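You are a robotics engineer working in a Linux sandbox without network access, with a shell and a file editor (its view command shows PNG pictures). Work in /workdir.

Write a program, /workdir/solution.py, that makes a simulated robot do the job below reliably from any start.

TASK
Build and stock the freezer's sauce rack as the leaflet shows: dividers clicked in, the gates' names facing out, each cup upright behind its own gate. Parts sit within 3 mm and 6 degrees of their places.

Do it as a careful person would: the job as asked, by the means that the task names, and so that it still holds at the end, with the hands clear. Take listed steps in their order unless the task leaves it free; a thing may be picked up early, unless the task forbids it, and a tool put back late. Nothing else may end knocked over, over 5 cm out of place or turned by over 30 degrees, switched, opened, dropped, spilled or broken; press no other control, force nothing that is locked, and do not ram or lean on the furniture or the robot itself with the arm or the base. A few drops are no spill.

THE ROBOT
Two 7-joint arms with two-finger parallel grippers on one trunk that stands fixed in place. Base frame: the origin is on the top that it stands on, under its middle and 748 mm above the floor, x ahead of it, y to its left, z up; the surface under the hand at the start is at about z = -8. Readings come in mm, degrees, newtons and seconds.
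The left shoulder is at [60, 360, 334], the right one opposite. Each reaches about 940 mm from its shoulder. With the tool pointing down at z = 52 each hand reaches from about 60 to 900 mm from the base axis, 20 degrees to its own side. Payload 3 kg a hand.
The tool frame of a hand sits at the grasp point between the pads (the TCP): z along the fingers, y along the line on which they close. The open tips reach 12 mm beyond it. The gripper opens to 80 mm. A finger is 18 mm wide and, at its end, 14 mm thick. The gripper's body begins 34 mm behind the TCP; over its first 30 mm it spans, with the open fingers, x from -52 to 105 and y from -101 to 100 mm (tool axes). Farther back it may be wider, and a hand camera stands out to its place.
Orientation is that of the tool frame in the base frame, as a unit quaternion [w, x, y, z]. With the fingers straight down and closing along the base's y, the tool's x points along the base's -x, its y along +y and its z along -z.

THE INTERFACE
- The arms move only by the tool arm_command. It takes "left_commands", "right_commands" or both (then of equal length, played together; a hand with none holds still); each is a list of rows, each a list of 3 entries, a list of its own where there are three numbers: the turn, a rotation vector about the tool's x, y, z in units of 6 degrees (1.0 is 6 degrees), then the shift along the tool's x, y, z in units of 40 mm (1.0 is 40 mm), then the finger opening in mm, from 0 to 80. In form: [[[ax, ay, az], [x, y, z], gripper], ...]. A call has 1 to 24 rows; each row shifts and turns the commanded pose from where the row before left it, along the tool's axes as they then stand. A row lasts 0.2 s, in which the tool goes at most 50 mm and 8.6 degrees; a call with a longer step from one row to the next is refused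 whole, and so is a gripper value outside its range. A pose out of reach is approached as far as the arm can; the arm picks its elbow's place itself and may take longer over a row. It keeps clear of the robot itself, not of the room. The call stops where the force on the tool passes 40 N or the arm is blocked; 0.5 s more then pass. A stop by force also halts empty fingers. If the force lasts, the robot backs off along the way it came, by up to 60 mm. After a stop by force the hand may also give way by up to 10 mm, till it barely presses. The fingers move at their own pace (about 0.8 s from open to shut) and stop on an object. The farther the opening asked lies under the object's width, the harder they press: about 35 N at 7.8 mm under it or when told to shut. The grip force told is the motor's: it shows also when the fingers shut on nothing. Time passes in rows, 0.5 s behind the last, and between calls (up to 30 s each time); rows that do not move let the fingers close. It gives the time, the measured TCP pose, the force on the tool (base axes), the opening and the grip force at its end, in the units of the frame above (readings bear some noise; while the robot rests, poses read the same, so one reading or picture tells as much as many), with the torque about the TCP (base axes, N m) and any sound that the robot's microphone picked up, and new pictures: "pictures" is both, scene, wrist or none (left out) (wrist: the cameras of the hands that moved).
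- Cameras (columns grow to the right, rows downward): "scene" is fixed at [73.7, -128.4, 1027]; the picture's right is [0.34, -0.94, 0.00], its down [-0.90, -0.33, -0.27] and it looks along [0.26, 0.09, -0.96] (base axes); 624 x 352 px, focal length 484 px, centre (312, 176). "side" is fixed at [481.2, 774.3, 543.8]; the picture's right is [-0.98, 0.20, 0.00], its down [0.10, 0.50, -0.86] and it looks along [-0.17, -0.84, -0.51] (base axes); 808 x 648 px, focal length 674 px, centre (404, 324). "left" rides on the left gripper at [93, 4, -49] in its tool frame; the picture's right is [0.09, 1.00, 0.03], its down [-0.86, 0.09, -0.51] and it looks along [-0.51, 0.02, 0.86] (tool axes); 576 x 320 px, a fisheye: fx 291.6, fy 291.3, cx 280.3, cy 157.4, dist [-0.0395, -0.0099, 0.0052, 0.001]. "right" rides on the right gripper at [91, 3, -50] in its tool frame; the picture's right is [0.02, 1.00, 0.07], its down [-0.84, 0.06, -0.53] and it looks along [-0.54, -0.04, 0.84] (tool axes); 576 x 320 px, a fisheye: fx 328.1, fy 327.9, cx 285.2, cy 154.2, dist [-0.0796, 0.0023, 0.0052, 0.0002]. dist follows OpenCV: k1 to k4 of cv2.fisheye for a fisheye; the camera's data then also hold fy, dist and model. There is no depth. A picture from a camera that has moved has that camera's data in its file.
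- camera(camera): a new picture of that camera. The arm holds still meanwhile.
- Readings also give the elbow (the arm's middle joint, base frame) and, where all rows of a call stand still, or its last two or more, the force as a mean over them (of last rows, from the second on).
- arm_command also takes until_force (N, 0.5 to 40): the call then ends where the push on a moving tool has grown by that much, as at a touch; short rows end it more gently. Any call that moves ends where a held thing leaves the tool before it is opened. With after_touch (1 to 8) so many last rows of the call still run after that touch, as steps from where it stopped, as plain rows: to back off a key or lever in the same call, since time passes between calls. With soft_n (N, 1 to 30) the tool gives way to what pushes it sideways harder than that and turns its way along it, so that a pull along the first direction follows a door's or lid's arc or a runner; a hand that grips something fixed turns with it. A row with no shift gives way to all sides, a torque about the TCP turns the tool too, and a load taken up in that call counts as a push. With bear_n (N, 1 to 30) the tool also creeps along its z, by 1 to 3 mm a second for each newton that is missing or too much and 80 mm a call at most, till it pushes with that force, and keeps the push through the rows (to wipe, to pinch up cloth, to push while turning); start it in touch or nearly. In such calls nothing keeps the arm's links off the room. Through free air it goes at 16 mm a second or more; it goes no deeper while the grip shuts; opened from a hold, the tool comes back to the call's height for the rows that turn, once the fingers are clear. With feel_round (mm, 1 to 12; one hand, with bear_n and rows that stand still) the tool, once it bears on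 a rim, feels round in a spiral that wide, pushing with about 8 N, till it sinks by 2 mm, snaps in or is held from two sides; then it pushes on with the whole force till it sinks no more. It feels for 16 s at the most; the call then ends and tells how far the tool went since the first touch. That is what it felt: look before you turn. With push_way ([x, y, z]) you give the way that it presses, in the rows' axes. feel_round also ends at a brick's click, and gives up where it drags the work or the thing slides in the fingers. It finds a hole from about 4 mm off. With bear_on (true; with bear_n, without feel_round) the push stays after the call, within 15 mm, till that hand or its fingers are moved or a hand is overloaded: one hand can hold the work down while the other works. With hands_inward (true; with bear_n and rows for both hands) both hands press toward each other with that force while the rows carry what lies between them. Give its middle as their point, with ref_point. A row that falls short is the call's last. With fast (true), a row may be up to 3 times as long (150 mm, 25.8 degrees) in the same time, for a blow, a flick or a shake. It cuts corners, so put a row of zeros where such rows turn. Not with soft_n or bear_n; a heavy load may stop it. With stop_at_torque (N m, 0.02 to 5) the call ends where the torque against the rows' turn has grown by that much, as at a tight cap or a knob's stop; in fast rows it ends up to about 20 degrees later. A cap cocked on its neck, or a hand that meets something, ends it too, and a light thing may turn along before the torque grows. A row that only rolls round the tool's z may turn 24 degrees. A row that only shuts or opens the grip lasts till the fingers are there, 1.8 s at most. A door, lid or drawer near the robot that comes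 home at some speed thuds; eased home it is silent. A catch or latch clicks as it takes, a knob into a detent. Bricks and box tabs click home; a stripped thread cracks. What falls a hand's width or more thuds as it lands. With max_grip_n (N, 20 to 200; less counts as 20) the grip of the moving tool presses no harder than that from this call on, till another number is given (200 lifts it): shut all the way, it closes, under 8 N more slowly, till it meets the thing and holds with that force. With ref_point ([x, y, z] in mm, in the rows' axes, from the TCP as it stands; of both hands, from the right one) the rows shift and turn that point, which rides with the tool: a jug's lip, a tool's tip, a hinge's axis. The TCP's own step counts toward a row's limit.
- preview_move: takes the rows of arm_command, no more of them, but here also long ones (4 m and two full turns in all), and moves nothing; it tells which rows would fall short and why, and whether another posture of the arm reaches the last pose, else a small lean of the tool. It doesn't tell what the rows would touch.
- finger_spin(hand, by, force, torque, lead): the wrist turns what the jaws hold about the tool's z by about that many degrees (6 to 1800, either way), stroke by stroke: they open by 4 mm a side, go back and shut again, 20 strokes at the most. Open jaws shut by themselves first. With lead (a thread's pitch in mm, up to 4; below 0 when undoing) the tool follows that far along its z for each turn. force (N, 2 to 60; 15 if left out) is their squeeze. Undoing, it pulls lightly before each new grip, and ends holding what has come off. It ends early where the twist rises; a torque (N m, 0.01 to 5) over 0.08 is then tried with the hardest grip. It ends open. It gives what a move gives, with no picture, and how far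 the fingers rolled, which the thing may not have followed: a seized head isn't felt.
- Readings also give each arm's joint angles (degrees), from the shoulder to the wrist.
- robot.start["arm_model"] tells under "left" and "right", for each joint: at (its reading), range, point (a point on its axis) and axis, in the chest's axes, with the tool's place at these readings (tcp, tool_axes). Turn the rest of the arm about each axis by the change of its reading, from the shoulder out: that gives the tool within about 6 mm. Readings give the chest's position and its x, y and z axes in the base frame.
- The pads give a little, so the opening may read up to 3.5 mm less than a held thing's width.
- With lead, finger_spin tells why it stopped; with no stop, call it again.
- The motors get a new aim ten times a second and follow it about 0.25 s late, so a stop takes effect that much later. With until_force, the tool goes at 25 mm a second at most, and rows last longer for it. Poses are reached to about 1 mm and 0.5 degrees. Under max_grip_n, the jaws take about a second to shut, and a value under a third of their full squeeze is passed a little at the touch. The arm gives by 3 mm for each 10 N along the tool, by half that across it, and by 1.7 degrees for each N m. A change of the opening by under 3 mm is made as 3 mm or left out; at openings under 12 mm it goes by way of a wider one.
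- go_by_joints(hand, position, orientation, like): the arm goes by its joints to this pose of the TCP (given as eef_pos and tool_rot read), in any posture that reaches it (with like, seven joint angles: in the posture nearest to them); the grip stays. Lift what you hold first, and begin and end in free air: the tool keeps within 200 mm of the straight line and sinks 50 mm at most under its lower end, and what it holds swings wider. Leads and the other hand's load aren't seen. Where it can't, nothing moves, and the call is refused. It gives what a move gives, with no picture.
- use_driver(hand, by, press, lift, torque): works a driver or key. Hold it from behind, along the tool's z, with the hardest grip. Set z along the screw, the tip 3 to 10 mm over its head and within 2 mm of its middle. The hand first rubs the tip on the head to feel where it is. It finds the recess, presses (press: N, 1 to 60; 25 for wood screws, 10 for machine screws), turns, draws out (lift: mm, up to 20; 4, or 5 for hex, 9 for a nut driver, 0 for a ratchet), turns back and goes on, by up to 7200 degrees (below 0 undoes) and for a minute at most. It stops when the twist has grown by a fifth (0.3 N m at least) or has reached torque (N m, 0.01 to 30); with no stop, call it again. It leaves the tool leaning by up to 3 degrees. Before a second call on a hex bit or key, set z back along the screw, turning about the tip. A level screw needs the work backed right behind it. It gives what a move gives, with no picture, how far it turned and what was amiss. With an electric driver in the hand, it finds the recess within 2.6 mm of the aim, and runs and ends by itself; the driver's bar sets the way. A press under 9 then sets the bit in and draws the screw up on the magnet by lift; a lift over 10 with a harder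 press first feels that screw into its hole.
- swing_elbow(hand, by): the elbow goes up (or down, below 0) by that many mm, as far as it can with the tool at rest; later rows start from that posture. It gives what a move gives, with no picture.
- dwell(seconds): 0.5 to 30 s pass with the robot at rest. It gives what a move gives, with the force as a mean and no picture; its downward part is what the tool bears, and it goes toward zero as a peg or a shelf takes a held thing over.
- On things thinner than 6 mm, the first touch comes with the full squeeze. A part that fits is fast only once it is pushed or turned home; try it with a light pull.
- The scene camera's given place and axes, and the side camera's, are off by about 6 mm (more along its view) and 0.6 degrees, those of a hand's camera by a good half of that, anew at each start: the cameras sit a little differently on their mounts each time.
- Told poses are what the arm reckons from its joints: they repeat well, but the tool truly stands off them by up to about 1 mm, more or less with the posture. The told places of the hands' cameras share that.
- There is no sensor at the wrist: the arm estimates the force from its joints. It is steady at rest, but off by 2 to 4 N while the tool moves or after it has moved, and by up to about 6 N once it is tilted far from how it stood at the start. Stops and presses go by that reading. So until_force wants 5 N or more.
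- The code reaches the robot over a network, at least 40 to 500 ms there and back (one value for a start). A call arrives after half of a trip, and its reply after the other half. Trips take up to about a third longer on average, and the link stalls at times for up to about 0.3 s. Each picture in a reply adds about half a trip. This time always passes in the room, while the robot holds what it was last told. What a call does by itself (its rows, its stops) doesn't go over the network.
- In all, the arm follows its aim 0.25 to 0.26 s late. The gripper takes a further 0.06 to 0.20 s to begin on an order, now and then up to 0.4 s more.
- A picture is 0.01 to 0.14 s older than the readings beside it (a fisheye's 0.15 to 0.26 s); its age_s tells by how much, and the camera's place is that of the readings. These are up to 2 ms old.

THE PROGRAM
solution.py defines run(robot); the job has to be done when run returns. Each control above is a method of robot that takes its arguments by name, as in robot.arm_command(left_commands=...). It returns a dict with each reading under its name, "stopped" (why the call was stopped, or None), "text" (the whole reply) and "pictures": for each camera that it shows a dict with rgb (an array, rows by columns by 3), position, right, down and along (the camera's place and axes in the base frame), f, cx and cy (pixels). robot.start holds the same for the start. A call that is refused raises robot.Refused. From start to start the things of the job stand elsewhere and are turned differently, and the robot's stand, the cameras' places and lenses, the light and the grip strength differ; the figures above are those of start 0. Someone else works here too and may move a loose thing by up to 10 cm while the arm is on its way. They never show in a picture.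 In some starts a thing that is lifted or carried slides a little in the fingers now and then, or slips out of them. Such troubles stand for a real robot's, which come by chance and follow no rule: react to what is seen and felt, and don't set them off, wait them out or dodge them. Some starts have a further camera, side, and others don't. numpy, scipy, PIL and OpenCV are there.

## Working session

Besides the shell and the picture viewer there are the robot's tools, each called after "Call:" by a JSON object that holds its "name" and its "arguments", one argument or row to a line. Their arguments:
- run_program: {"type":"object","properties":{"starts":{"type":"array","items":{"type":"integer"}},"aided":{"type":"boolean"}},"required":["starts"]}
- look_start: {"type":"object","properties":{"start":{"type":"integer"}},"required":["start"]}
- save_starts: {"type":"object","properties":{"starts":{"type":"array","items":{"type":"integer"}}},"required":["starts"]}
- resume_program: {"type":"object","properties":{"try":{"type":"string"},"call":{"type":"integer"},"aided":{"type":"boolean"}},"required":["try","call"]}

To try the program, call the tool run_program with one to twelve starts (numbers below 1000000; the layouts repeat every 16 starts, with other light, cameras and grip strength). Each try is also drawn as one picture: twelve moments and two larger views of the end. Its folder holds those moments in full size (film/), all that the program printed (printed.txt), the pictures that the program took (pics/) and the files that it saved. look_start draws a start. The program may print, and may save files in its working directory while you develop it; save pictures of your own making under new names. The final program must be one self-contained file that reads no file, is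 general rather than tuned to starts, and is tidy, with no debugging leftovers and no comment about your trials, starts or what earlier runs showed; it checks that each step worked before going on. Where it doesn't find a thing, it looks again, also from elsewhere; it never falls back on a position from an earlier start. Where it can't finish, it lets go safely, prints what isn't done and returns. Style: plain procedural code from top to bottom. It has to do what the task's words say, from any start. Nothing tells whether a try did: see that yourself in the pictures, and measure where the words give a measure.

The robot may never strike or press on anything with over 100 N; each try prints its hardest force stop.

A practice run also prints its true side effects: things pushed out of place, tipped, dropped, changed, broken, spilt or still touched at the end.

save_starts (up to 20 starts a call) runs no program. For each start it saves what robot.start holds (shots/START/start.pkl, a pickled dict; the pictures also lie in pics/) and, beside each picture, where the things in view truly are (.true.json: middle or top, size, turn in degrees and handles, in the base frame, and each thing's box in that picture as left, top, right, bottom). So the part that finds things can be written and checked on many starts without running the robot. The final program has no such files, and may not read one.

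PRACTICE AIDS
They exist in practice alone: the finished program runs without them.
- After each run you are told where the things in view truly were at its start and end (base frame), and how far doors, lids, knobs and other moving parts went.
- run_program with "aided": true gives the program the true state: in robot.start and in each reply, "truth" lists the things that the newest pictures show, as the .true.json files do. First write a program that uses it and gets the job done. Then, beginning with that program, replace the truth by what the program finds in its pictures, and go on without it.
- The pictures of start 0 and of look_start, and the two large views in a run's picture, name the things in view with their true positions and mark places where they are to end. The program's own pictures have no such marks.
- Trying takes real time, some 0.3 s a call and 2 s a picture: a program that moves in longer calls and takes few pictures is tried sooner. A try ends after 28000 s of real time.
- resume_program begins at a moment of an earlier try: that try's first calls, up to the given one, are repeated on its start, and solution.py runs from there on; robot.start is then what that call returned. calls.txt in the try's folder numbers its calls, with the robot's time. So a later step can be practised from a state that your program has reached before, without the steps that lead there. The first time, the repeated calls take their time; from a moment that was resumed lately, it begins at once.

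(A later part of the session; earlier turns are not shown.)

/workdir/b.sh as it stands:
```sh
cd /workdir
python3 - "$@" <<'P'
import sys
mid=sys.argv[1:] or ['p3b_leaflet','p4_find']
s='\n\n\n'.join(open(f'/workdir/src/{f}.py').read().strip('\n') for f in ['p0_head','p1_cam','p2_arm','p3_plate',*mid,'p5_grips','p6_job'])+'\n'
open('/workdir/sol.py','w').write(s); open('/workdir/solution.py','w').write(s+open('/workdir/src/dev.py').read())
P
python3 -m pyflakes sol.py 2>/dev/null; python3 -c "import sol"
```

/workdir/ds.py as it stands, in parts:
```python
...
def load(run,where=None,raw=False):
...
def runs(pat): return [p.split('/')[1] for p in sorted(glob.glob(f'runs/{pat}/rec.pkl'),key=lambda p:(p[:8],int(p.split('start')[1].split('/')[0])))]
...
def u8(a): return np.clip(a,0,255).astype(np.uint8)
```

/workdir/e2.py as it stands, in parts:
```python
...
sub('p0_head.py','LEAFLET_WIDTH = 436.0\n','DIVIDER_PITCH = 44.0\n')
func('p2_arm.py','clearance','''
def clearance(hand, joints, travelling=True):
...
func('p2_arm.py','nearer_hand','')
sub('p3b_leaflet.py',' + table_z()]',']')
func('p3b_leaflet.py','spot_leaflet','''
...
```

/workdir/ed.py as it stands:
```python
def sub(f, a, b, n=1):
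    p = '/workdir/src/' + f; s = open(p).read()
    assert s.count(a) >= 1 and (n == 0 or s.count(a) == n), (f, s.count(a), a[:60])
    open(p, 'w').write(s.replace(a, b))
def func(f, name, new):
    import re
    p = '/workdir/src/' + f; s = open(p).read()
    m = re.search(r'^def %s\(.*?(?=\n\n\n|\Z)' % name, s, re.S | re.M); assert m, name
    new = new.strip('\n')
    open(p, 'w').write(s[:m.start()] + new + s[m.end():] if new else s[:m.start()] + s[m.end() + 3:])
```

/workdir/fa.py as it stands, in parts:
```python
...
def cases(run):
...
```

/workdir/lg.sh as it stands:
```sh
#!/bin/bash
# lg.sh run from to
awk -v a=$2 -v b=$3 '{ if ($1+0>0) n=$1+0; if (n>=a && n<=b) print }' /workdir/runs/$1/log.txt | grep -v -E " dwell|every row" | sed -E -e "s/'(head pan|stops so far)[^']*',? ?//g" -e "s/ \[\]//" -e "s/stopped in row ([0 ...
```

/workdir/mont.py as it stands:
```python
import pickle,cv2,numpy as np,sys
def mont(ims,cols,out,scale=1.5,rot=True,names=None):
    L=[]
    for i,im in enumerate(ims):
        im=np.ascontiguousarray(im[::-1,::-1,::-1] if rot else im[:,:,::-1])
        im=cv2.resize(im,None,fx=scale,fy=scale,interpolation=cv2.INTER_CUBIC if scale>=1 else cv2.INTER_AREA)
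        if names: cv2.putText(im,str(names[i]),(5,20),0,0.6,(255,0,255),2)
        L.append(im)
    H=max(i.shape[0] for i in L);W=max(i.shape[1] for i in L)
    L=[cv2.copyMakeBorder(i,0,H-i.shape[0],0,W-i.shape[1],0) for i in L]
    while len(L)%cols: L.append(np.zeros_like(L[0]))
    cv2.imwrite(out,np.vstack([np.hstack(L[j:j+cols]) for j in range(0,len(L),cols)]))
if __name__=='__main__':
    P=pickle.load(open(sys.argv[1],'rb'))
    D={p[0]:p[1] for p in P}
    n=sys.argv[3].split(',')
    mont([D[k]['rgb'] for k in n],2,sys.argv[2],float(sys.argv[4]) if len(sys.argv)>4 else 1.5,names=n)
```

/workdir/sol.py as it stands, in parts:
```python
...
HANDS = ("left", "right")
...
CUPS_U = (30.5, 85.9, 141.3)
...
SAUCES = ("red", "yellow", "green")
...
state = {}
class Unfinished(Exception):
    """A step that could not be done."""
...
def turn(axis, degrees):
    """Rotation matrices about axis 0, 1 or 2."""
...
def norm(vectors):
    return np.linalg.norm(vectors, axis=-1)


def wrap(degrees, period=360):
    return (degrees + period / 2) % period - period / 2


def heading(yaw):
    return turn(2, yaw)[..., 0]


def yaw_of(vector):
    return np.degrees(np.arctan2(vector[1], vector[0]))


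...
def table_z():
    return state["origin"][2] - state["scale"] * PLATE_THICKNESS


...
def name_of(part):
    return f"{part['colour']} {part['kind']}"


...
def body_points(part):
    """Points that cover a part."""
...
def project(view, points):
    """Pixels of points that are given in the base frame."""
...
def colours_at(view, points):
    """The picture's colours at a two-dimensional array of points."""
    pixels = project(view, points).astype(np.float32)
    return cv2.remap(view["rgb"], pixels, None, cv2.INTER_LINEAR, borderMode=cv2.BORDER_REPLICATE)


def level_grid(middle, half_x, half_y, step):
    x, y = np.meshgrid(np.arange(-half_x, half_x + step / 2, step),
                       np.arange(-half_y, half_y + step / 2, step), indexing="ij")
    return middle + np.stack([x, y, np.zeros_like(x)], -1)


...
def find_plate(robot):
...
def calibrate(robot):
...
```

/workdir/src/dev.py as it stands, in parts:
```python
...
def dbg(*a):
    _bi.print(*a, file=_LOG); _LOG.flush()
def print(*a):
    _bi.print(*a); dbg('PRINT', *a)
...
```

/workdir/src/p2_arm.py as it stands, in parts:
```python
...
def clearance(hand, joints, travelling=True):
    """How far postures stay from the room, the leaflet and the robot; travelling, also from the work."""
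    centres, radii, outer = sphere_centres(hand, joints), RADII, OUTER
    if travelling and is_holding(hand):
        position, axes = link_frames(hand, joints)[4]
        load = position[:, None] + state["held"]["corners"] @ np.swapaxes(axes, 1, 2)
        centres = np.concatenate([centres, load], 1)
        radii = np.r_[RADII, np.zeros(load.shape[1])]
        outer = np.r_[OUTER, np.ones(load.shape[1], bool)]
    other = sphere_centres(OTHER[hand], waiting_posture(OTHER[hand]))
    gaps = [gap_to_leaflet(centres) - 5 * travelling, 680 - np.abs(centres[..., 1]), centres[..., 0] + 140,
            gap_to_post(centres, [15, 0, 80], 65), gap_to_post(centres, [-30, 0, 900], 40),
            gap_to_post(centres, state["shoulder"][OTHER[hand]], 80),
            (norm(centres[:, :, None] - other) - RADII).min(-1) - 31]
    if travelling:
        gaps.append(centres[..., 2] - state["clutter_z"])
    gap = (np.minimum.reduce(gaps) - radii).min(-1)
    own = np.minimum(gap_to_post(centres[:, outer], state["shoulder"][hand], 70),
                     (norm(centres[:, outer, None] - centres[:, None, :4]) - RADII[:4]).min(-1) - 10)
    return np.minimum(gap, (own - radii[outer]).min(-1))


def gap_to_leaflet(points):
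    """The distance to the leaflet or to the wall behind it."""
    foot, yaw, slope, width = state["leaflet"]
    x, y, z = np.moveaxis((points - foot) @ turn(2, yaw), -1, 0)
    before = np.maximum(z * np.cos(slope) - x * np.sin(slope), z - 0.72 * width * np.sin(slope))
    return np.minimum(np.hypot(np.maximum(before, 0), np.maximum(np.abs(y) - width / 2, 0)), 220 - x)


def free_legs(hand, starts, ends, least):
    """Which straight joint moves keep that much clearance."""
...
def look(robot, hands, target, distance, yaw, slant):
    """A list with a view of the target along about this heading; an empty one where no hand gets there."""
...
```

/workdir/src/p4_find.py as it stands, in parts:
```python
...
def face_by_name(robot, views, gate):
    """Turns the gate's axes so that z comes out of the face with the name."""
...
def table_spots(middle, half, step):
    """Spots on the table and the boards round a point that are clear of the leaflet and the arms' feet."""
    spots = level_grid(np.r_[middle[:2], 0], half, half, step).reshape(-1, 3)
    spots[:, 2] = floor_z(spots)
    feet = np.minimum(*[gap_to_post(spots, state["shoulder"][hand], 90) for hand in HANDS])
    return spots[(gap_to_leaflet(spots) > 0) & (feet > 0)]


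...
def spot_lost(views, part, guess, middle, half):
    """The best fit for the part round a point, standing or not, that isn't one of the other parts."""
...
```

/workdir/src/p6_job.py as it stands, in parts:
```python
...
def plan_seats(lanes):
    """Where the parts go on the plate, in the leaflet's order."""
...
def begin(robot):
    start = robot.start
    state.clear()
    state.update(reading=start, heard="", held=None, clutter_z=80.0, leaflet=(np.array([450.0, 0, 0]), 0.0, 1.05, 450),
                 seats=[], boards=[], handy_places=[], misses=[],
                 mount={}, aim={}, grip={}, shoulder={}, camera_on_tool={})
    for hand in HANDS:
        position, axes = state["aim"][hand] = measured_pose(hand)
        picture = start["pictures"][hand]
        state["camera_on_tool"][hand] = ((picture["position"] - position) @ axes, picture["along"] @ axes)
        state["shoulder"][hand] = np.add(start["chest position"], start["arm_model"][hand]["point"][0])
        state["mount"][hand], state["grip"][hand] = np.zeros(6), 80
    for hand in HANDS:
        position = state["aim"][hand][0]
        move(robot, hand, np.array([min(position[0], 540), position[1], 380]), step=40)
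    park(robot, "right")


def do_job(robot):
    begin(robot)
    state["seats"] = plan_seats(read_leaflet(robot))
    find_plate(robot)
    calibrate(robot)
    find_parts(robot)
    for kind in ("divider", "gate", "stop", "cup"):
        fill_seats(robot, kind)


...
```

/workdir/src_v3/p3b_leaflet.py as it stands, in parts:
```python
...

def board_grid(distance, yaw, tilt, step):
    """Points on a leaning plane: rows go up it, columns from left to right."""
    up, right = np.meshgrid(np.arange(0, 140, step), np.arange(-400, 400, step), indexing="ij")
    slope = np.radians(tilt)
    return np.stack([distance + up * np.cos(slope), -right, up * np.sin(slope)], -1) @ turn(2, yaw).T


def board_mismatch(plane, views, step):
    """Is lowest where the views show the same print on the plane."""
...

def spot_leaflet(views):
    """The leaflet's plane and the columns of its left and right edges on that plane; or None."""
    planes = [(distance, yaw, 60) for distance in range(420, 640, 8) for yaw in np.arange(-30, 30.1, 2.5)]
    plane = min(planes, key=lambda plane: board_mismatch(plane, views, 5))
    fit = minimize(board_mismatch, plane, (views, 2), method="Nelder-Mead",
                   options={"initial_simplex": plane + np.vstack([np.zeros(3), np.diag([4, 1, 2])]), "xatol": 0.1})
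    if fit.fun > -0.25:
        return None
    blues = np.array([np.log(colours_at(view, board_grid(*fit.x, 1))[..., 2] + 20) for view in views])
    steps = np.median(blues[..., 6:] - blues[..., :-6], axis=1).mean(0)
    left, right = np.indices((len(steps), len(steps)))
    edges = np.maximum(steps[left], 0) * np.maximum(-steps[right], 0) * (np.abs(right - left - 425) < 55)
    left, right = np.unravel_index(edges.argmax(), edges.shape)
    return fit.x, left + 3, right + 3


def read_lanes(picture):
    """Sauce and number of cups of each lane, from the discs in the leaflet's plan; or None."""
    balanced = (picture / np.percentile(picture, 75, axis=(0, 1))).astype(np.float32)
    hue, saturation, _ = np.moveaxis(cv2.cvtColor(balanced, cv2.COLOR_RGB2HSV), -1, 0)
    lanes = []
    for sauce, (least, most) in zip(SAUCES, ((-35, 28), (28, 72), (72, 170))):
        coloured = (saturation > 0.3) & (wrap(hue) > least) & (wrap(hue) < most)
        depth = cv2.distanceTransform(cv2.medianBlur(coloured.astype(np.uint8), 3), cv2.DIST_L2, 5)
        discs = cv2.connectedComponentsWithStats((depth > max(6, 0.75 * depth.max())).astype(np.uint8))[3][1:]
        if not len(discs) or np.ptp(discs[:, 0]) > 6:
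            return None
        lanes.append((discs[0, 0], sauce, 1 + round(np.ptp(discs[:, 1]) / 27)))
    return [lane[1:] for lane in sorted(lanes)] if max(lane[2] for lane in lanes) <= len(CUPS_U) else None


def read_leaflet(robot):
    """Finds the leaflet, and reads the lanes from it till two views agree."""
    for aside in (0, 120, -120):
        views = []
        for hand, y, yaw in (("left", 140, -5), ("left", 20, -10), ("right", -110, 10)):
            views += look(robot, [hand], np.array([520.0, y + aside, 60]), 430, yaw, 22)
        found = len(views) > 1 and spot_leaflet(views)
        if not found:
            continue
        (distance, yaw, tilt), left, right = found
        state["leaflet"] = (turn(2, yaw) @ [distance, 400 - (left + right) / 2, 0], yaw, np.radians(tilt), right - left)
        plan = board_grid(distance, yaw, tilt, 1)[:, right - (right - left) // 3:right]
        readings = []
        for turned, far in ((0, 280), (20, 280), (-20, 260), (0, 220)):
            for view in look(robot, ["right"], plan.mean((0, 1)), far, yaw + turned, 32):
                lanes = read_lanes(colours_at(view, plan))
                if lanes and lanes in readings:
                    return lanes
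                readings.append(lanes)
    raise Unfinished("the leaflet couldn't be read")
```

View /workdir/v/a.png

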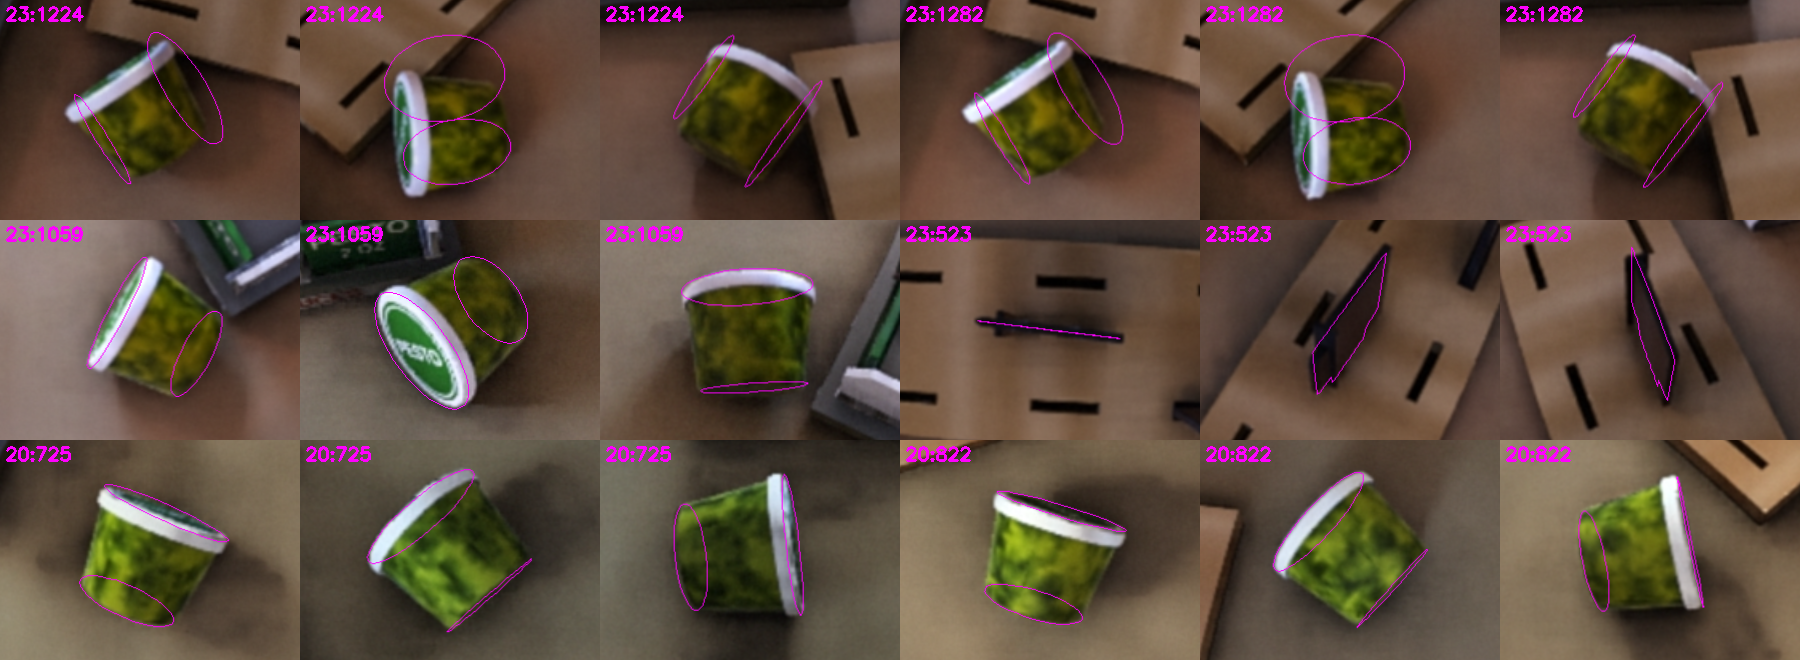

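```bash
cd /workdir && cp -r src src_v4 && cat t18.py && python3 - <<'E'
from ed import *
f='p3b_leaflet.py'
func(f,'board_grid','''
def leaning(grid, foot, yaw, tilt):
    """A level grid laid on a leaning plane: its rows go up the plane, its columns from left to right."""
    return foot + grid[:, ::-1] @ (turn(2, yaw) @ turn(1, -tilt)).T


def board_grid(distance, yaw, tilt, step):
    return leaning(level_grid(np.array([70, 0, 0]), 70, 400, step), distance * heading(yaw), yaw, tilt)
''')
func(f,'spot_leaflet','''
def spot_leaflet(views):
    """The leaflet's foot, yaw, tilt and width; or None."""
    planes = [(distance, yaw, 60) for distance in range(420, 640, 8) for yaw in np.arange(-30, 30.1, 2.5)]
    plane = min(planes, key=lambda plane: board_mismatch(plane, views, 5))
    fit = minimize(board_mismatch, plane, (views, 2), method="Nelder-Mead",
                   options={"initial_simplex": plane + np.vstack([np.zeros(3), np.diag([4, 1, 2])]), "xatol": 0.1})
    if fit.fun > -0.25:
        return None
    blues = np.array([np.log(colours_at(view, board_grid(*fit.x, 1))[..., 2] + 20) for view in views])
    steps = np.median(blues[..., 6:] - blues[..., :-6], axis=1).mean(0)
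    left, right = np.indices((len(steps), len(steps)))
    edges = np.maximum(steps[left], 0) * np.maximum(-steps[right], 0) * (np.abs(right - left - 425) < 55)
    left, right = np.add(np.unravel_index(edges.argmax(), edges.shape), 3)
    distance, yaw, tilt = fit.x
    return turn(2, yaw) @ [distance, 400 - (left + right) / 2, 0], yaw, tilt, right - left


def find_leaflet(robot):
    for aside in (0, 120, -120):
        views = []
        for hand, y, yaw in (("left", 140, -5), ("left", 20, -10), ("right", -110, 10)):
            views += look(robot, [hand], np.array([520.0, y + aside, 60]), 430, yaw, 22)
        found = len(views) > 1 and spot_leaflet(views)
        if found:
            state["leaflet"] = found
            return
    raise Unfinished("the leaflet wasn't found")
''')
func(f,'read_lanes','''
def read_lanes(picture):
    """Sauce and number of cups of each lane, from the discs in the leaflet's plan; or None."""
    balanced = (picture / np.percentile(picture, 75, axis=(0, 1))).astype(np.float32)
    hue, saturation, _ = np.moveaxis(cv2.cvtColor(balanced, cv2.COLOR_RGB2HSV), -1, 0)
    lanes = []
    for sauce, (least, most) in zip(SAUCES, ((-35, 28), (28, 72), (72, 170))):
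        coloured = cv2.medianBlur(np.uint8((saturation > 0.3) & (wrap(hue) > least) & (wrap(hue) < most)), 3)
        # What reaches the picture's border is the table.
        coloured = cv2.floodFill(np.pad(coloured, 1, constant_values=1), None, (0, 0), 0)[1]
        depth = cv2.distanceTransform(coloured, cv2.DIST_L2, 5)
        discs = cv2.connectedComponentsWithStats(np.uint8(depth > max(6, 0.75 * depth.max())))[3][1:]
        if not len(discs) or np.ptp(discs[:, 0]) > 6:
            return None
        lanes.append((*discs.min(0), sauce, 1 + round(np.ptp(discs[:, 1]) / 27)))
    columns, rows, sauces, counts = zip(*sorted(lanes))
    regular = abs(np.diff(columns, 2)[0]) < 6 and np.ptp(rows) < 8 and max(counts) <= len(CUPS_U)
    return list(zip(sauces, counts)) if regular else None
''')
func(f,'read_leaflet','''
def read_leaflet(robot):
    """Reads the lanes from the plan in the leaflet's lower right corner, till two views agree."""
    readings = []
    for aside in (0, 10):
        find_leaflet(robot)
        foot, yaw, tilt, width = state["leaflet"]
        plan = leaning(level_grid(np.array([55, -width / 3, 0]), 85, width / 6, 1), foot, yaw, tilt)
        for turned, distance in ((0, 280), (20, 280), (-20, 260), (0, 220)):
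            for view in look(robot, HANDS, plan.mean((0, 1)), distance, yaw + turned + aside, 32):
                lanes = read_lanes(colours_at(view, plan))
                if lanes and lanes in readings:
                    return lanes
                readings.append(lanes)
    raise Unfinished("the leaflet couldn't be read")
''')
func('p2_arm.py','gap_to_leaflet','''
def gap_to_leaflet(points):
    """The distance to the leaflet or to the wall behind it."""
    foot, yaw, tilt, width = state["leaflet"]
    x, y, z = np.moveaxis((points - foot) @ turn(2, yaw), -1, 0)
    cosine, sine, _ = heading(tilt)
    before = np.maximum(z * cosine - x * sine, z - 0.72 * width * sine)
    return np.minimum(np.hypot(np.maximum(before, 0), np.maximum(np.abs(y) - width / 2, 0)), 220 - x)
''')
sub('p6_job.py','0.0, 1.05, 450)','0, 60, 450)')
sub('p6_job.py','''    state["seats"] = plan_seats(read_leaflet(robot))
    find_plate(robot)
    calibrate(robot)
''','''    find_leaflet(robot)
    find_plate(robot)
    calibrate(robot)
    state["seats"] = plan_seats(read_leaflet(robot))
''')
E
./b.sh; cat > t20.py <<'E'
# leaflet replay
from ds import *
import sys,os,glob,sol
for run in sorted(os.listdir('runs')):
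    if run<sys.argv[1]:continue
    o=[]
    for raw in (True,False):
        V=[v for v in load(run,raw=raw) if 'read_leaflet' in v['where']]
        if len(V)<5: continue
        foot,yaw,tilt,width=spot_leaflet(V[:3])
        plan = leaning(level_grid(np.array([55, -width / 3, 0]), 85, width / 6, 1), foot, yaw, tilt)
        R=[read_lanes(colours_at(v,plan)) for v in V[3:]]
        o.append(' '.join('-' if not x else ''.join(a[0]+str(b) for a,b in x).replace('r3y1g2','ok') for x in R))
    print(run,o)
E
OMP_NUM_THREADS=1 python3 t20.py 013
```

```text
from fa import *
import time
cv2.setNumThreads(1)
for a in sys.argv[1:]:
    run,*lim=a.split(':');C=cases(run);out=[];seen=None;last=None;t0=time.time();k=0
    for c1,c2 in zip(C[::2],C[1::2]):
        t=c2['truth']
        if not t or lim and c2['n']>int(lim[0]) or last and norm(np.subtract(t['centre'],last['centre']))<3 and t['tilt']==last['tilt']: continue
        last=t;state.update(c2['state']);part=c2['part'];g=dict(part,position=part['position']+[500,0,0]);s='';k+=1
        mid=np.array(t['centre'])+[30,-30,0]
        for c,half in((c1,160),(c2,45)):
            g=spot_lost(c['views'],part,g,mid,half);mid=body_points(g).mean(0)
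            cen=g['position']+g['axes'][:,1]*state['scale']*{'cup':-20,'gate':11,'stop':18,'divider':10.5}[g['kind']]
            e=norm(cen-t['centre']);dt=np.degrees(np.arccos(np.clip(g['axes'][2,1],-1,1)))-t['tilt']
            s+=f" {g['score']:.2f}/{e:.0f}/{dt:.0f}"
        out.append(f"{c2['n']}{part['colour'][0]}{part['kind'][0]}{t['tilt']}{s}"+('!!' if e>3.5 or abs(dt)>7 else ''))
    print(run[9:],' | '.join(out),round((time.time()-t0)/max(k,1)),flush=True)
013_start1 ['ok ok', 'ok ok']
013_start10 ['ok ok', 'ok ok']
013_start11 ['ok ok', 'ok ok']
013_start13 ['ok ok ok ok ok ok ok ok ok', 'ok ok ok ok ok ok ok ok ok']
013_start14 ['ok ok', 'ok ok']
013_start15 ['ok ok', 'ok ok']
013_start4 ['ok ok', 'ok ok']
013_start5 ['ok ok', 'ok ok']
013_start7 ['ok -', 'ok ok']
014_start0 []
015_start16 ['ok ok -', 'ok ok ok']
015_start17 ['ok ok', 'ok ok']
015_start18 ['ok ok', 'ok ok']
015_start22 ['ok ok', 'ok ok']
015_start25 ['ok ok', 'ok ok']
015_start27 ['ok ok', 'ok ok']
016_start19 ['ok ok', 'ok ok']
016_start20 ['ok ok', 'ok ok']
016_start21 ['ok ok ok', 'ok ok ok']
016_start23 ['ok ok', 'ok ok']
016_start24 ['ok ok ok', 'ok ok ok']
016_start26 ['ok ok', 'ok ok']
016_start28 ['ok ok ok ok', 'ok ok ok ok']
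016_start29 ['ok ok', 'ok ok']
```

```bash
cd /workdir && cat >> ds.py <<'E'
_g=sol.gap_to_leaflet
def gap_to_leaflet(p):
    f,y,t,w=state['leaflet']
    if t<3: state['leaflet']=(f,y,np.degrees(t),w)
    return _g(p)
sol.gap_to_leaflet=gap_to_leaflet
E
cat > t22.py <<'E'
from fa import *
import os
for run in sorted(os.listdir('runs')):
    if run<'015':continue
    print(run,[(c['n'],c['part']['colour'][0],c['truth']['tilt'],round(c['score'],2)) for c in cases(run) if c['part']['kind']=='cup' and c['truth'] and c['truth']['tilt']>10 and norm(c['mid']-c['truth']['centre'])<30])
E
python3 t22.py | grep -v '\[\]'
```

```text
015_start18 [(601, 'r', 180, 0.84), (610, 'r', 180, 0.9)]
015_start22 [(850, 'g', 64, 0.71), (861, 'g', 64, 0.72)]
015_start25 [(597, 'r', 81, 0.71), (606, 'r', 81, 0.72), (695, 'r', 180, 0.94), (708, 'r', 180, 0.96)]
016_start20 [(712, 'g', 81, 0.6), (725, 'g', 81, 0.67), (813, 'g', 80, 0.59), (822, 'g', 80, 0.63)]
016_start23 [(1046, 'g', 81, 0.45), (1059, 'g', 81, 0.59), (1125, 'g', 81, 0.61), (1215, 'g', 80, 0.47), (1224, 'g', 80, 0.47), (1233, 'g', 80, 0.48), (1242, 'g', 80, 0.49), (1252, 'g', 80, 0.47), (1264, 'g', 80, 0.49), (1273, 'g', 80, 0.74), (1282, 'g', 80, 0.51), (1293, 'g', 80, 0.5), (1304, 'g', 80, 0.47)]
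```

```bash
cd /workdir && cat > t23.py <<'E'
from ds import *
ims=[];N=[]
for run in runs('01[56]*'):
    V=load(run)
    best={}
    for v in V:
        if v['n']>110:break
        for t in v['truth'] or []:
            if t['name'].endswith('cup') and t['name'].startswith('yellow'):
                s=v['position']-t['centre'];q=norm(s[:2])/norm(s)**2
                px=project(v,np.array(t['centre']))
                if 60<px[0]<520 and 40<px[1]<200 and q>best.get('q',0): best=dict(q=q,v=v,px=px)
    if best: ims.append(cv2.getRectSubPix(u8(best['v']['rgb']),(90,90),tuple(map(float,best['px']))));N.append(run[9:])
mont(ims,7,'v/a.png',2,names=N)
E
python3 t23.py
```

```text
(no output)
```

View /workdir/v/a.png

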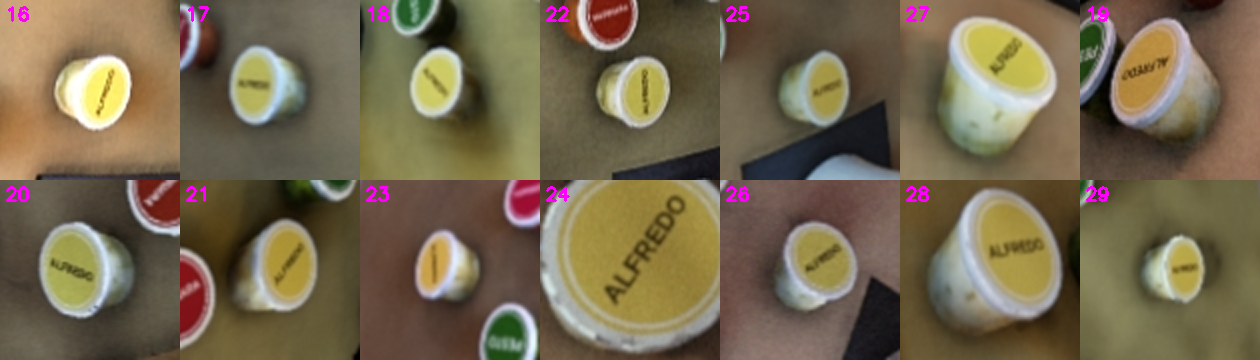

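```bash
cd /workdir && python3 - <<'E'
from ed import *
f='p4_find.py'
func(f,'find_again','''
def look_from_three_sides(robot, middle, distance):
    outward = yaw_of(middle - state["shoulder"]["left" if middle[1] > 0 else "right"])
    views = []
    for yaw, slant in ((0, 0), (-65, 25), (65, 25), (-120, 35), (120, 35), (180, 35), (-90, 45), (90, 45)):
        if len(views) < 3:
            views += look(robot, HANDS, middle, distance, outward + yaw, slant)
    return views


def find_again(robot, part, near):
    """Looks for a part that isn't where it was: round a point, then ever farther off."""
    farther = level_grid(np.array([340.0, 0, 0]), 90, 360, 180).reshape(-1, 3)
    for middle in (near, *sorted(farther, key=lambda spot: norm(spot - near))):
        seen = part
        for distance, half, least in ((330, 160, 0.45), (210, 45, 0.55)):
            middle = np.r_[middle[:2], table_z() + 15]
            views = look_from_three_sides(robot, middle, distance)
            seen = len(views) > 1 and len(table_spots(middle, half, 5)) and spot_lost(views, part, seen, middle, half)
            dbg("SEEN", seen and (name_of(seen), seen["kind"], seen["position"], seen["axes"][:, 1], seen["score"]))
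            if not seen or seen["score"] < least:
                break
            middle = body_points(seen).mean(0)
        else:
            part.update(seen)
            if part["kind"] == "gate":
                face_by_name(robot, views, part)
            return
    raise Unfinished(f"a {name_of(part)} was lost")
''')
E
./b.sh; W=150 ./lg.sh 016_start26 784 815; cat mkexp.py
```

```text
BRING yellow cup fetc stan l
785 1476.0 arm l pick_up [214.0,-411.4,116.0] F [-0.3,0.1,-0.7] o 76.0 0.0 
786 1476.8 arm l measure_cup [214.0,-411.4,116.0] F [-0.4,0.1,-0.8] o 76.0 0.0 
788 camera left measure_cup
789 1479.2 arm l measure_cup [213.9,-411.1,61.0] F [-1.4,-1.3,0.2] o 76.0 0.1 
791 camera left measure_cup
792 1482.0 arm l pick_up [214.2,-411.8,39.2] F [-2.2,-0.7,1.8] o 76.0 0.0 
793 1484.0 arm l close_on [213.7,-411.8,38.7] F [-2.4,-1.0,1.0] o 52.8 18.7 
794 1485.4 arm l pick_up [214.4,-411.5,53.4] F [-0.7,-0.6,-1.1] o 52.8 19.0 
795 1486.9 arm l rise [213.9,-411.9,105.2] F [-1.3,0.4,-0.2] o 37.8 0.1 ['stopped in row 5 (left hand): the held thing left the tool; the commanded po
796 1487.9 arm l let_go [213.9,-411.9,105.5] F [-0.9,0.5,0.5] o 43.8 0.0 
797 1488.9 arm l rise [214.1,-412.3,127.5] F [-1.6,-0.3,-0.4] o 43.8 0.0 
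798 1491.8 go_ l park [312.1,-101.5,150.4] F [-0.9,0.0,-1.4] o 43.8 0.1 
799 1494.0 go_ l park [455.4,416.0,377.8] F [-2.0,-0.3,1.4] o 43.8 0.0 
800 1495.6 go_ r approach [253.9,-412.4,247.8] F [-0.1,0.3,-0.2] o 80.0 0.0 
802 camera right look
SEEN False
803 1498.4 go_ r approach [289.0,-347.5,247.6] F [0.1,-0.3,2.1] o 80.0 0.0 
805 camera right look
SEEN False
806 1501.7 go_ r approach [469.1,-348.0,247.7] F [-0.1,-0.1,-0.3] o 80.0 0.1 
808 camera right look
809 1505.1 go_ r approach [413.5,-296.6,242.1] F [1.2,-2.9,1.9] o 80.0 0.0 
811 camera right look
812 1510.0 go_ r approach [392.2,-413.3,241.8] F [0.2,-0.7,-0.1] o 80.0 0.0 
814 camera right look
SEEN ('yellow cup','cup',array([ 211.55,-425.11,  42.35]),array([0.,0.,1.]),np.float64(0.8839398554943161))
815 1520.9 go_ r approach [250.5,-431.5,127.6] F [1.6,0.3,1.2] o 80.0 0.1 
# mkexp.py RUN bodyfile [n]: solution.py = sol.py + state of RUN (snapshot at call n) + body's run()
import sys,pickle,base64,zlib
d=pickle.load(open(f'runs/{sys.argv[1]}/rec.pkl','rb'))
st=d['state']
if len(sys.argv)>3: st=pickle.loads(d['snaps'][int(sys.argv[3])])
blob=base64.b64encode(zlib.compress(pickle.dumps(st))).decode()
pre=f'''

def restore(robot):
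    import pickle,base64,zlib
    state.clear(); state.update(pickle.loads(zlib.decompress(base64.b64decode("{blob}"))))
    state["reading"] = robot.dwell(seconds=0.5); state["heard"] = ""
    for hand in HANDS:
        state["aim"][hand] = measured_pose(hand); state["grip"][hand] = opening(hand); count_empty(hand)

'''
open('solution.py','w').write(open('sol.py').read()+pre+open(sys.argv[2]).read()+open('src/dev.py').read())
```

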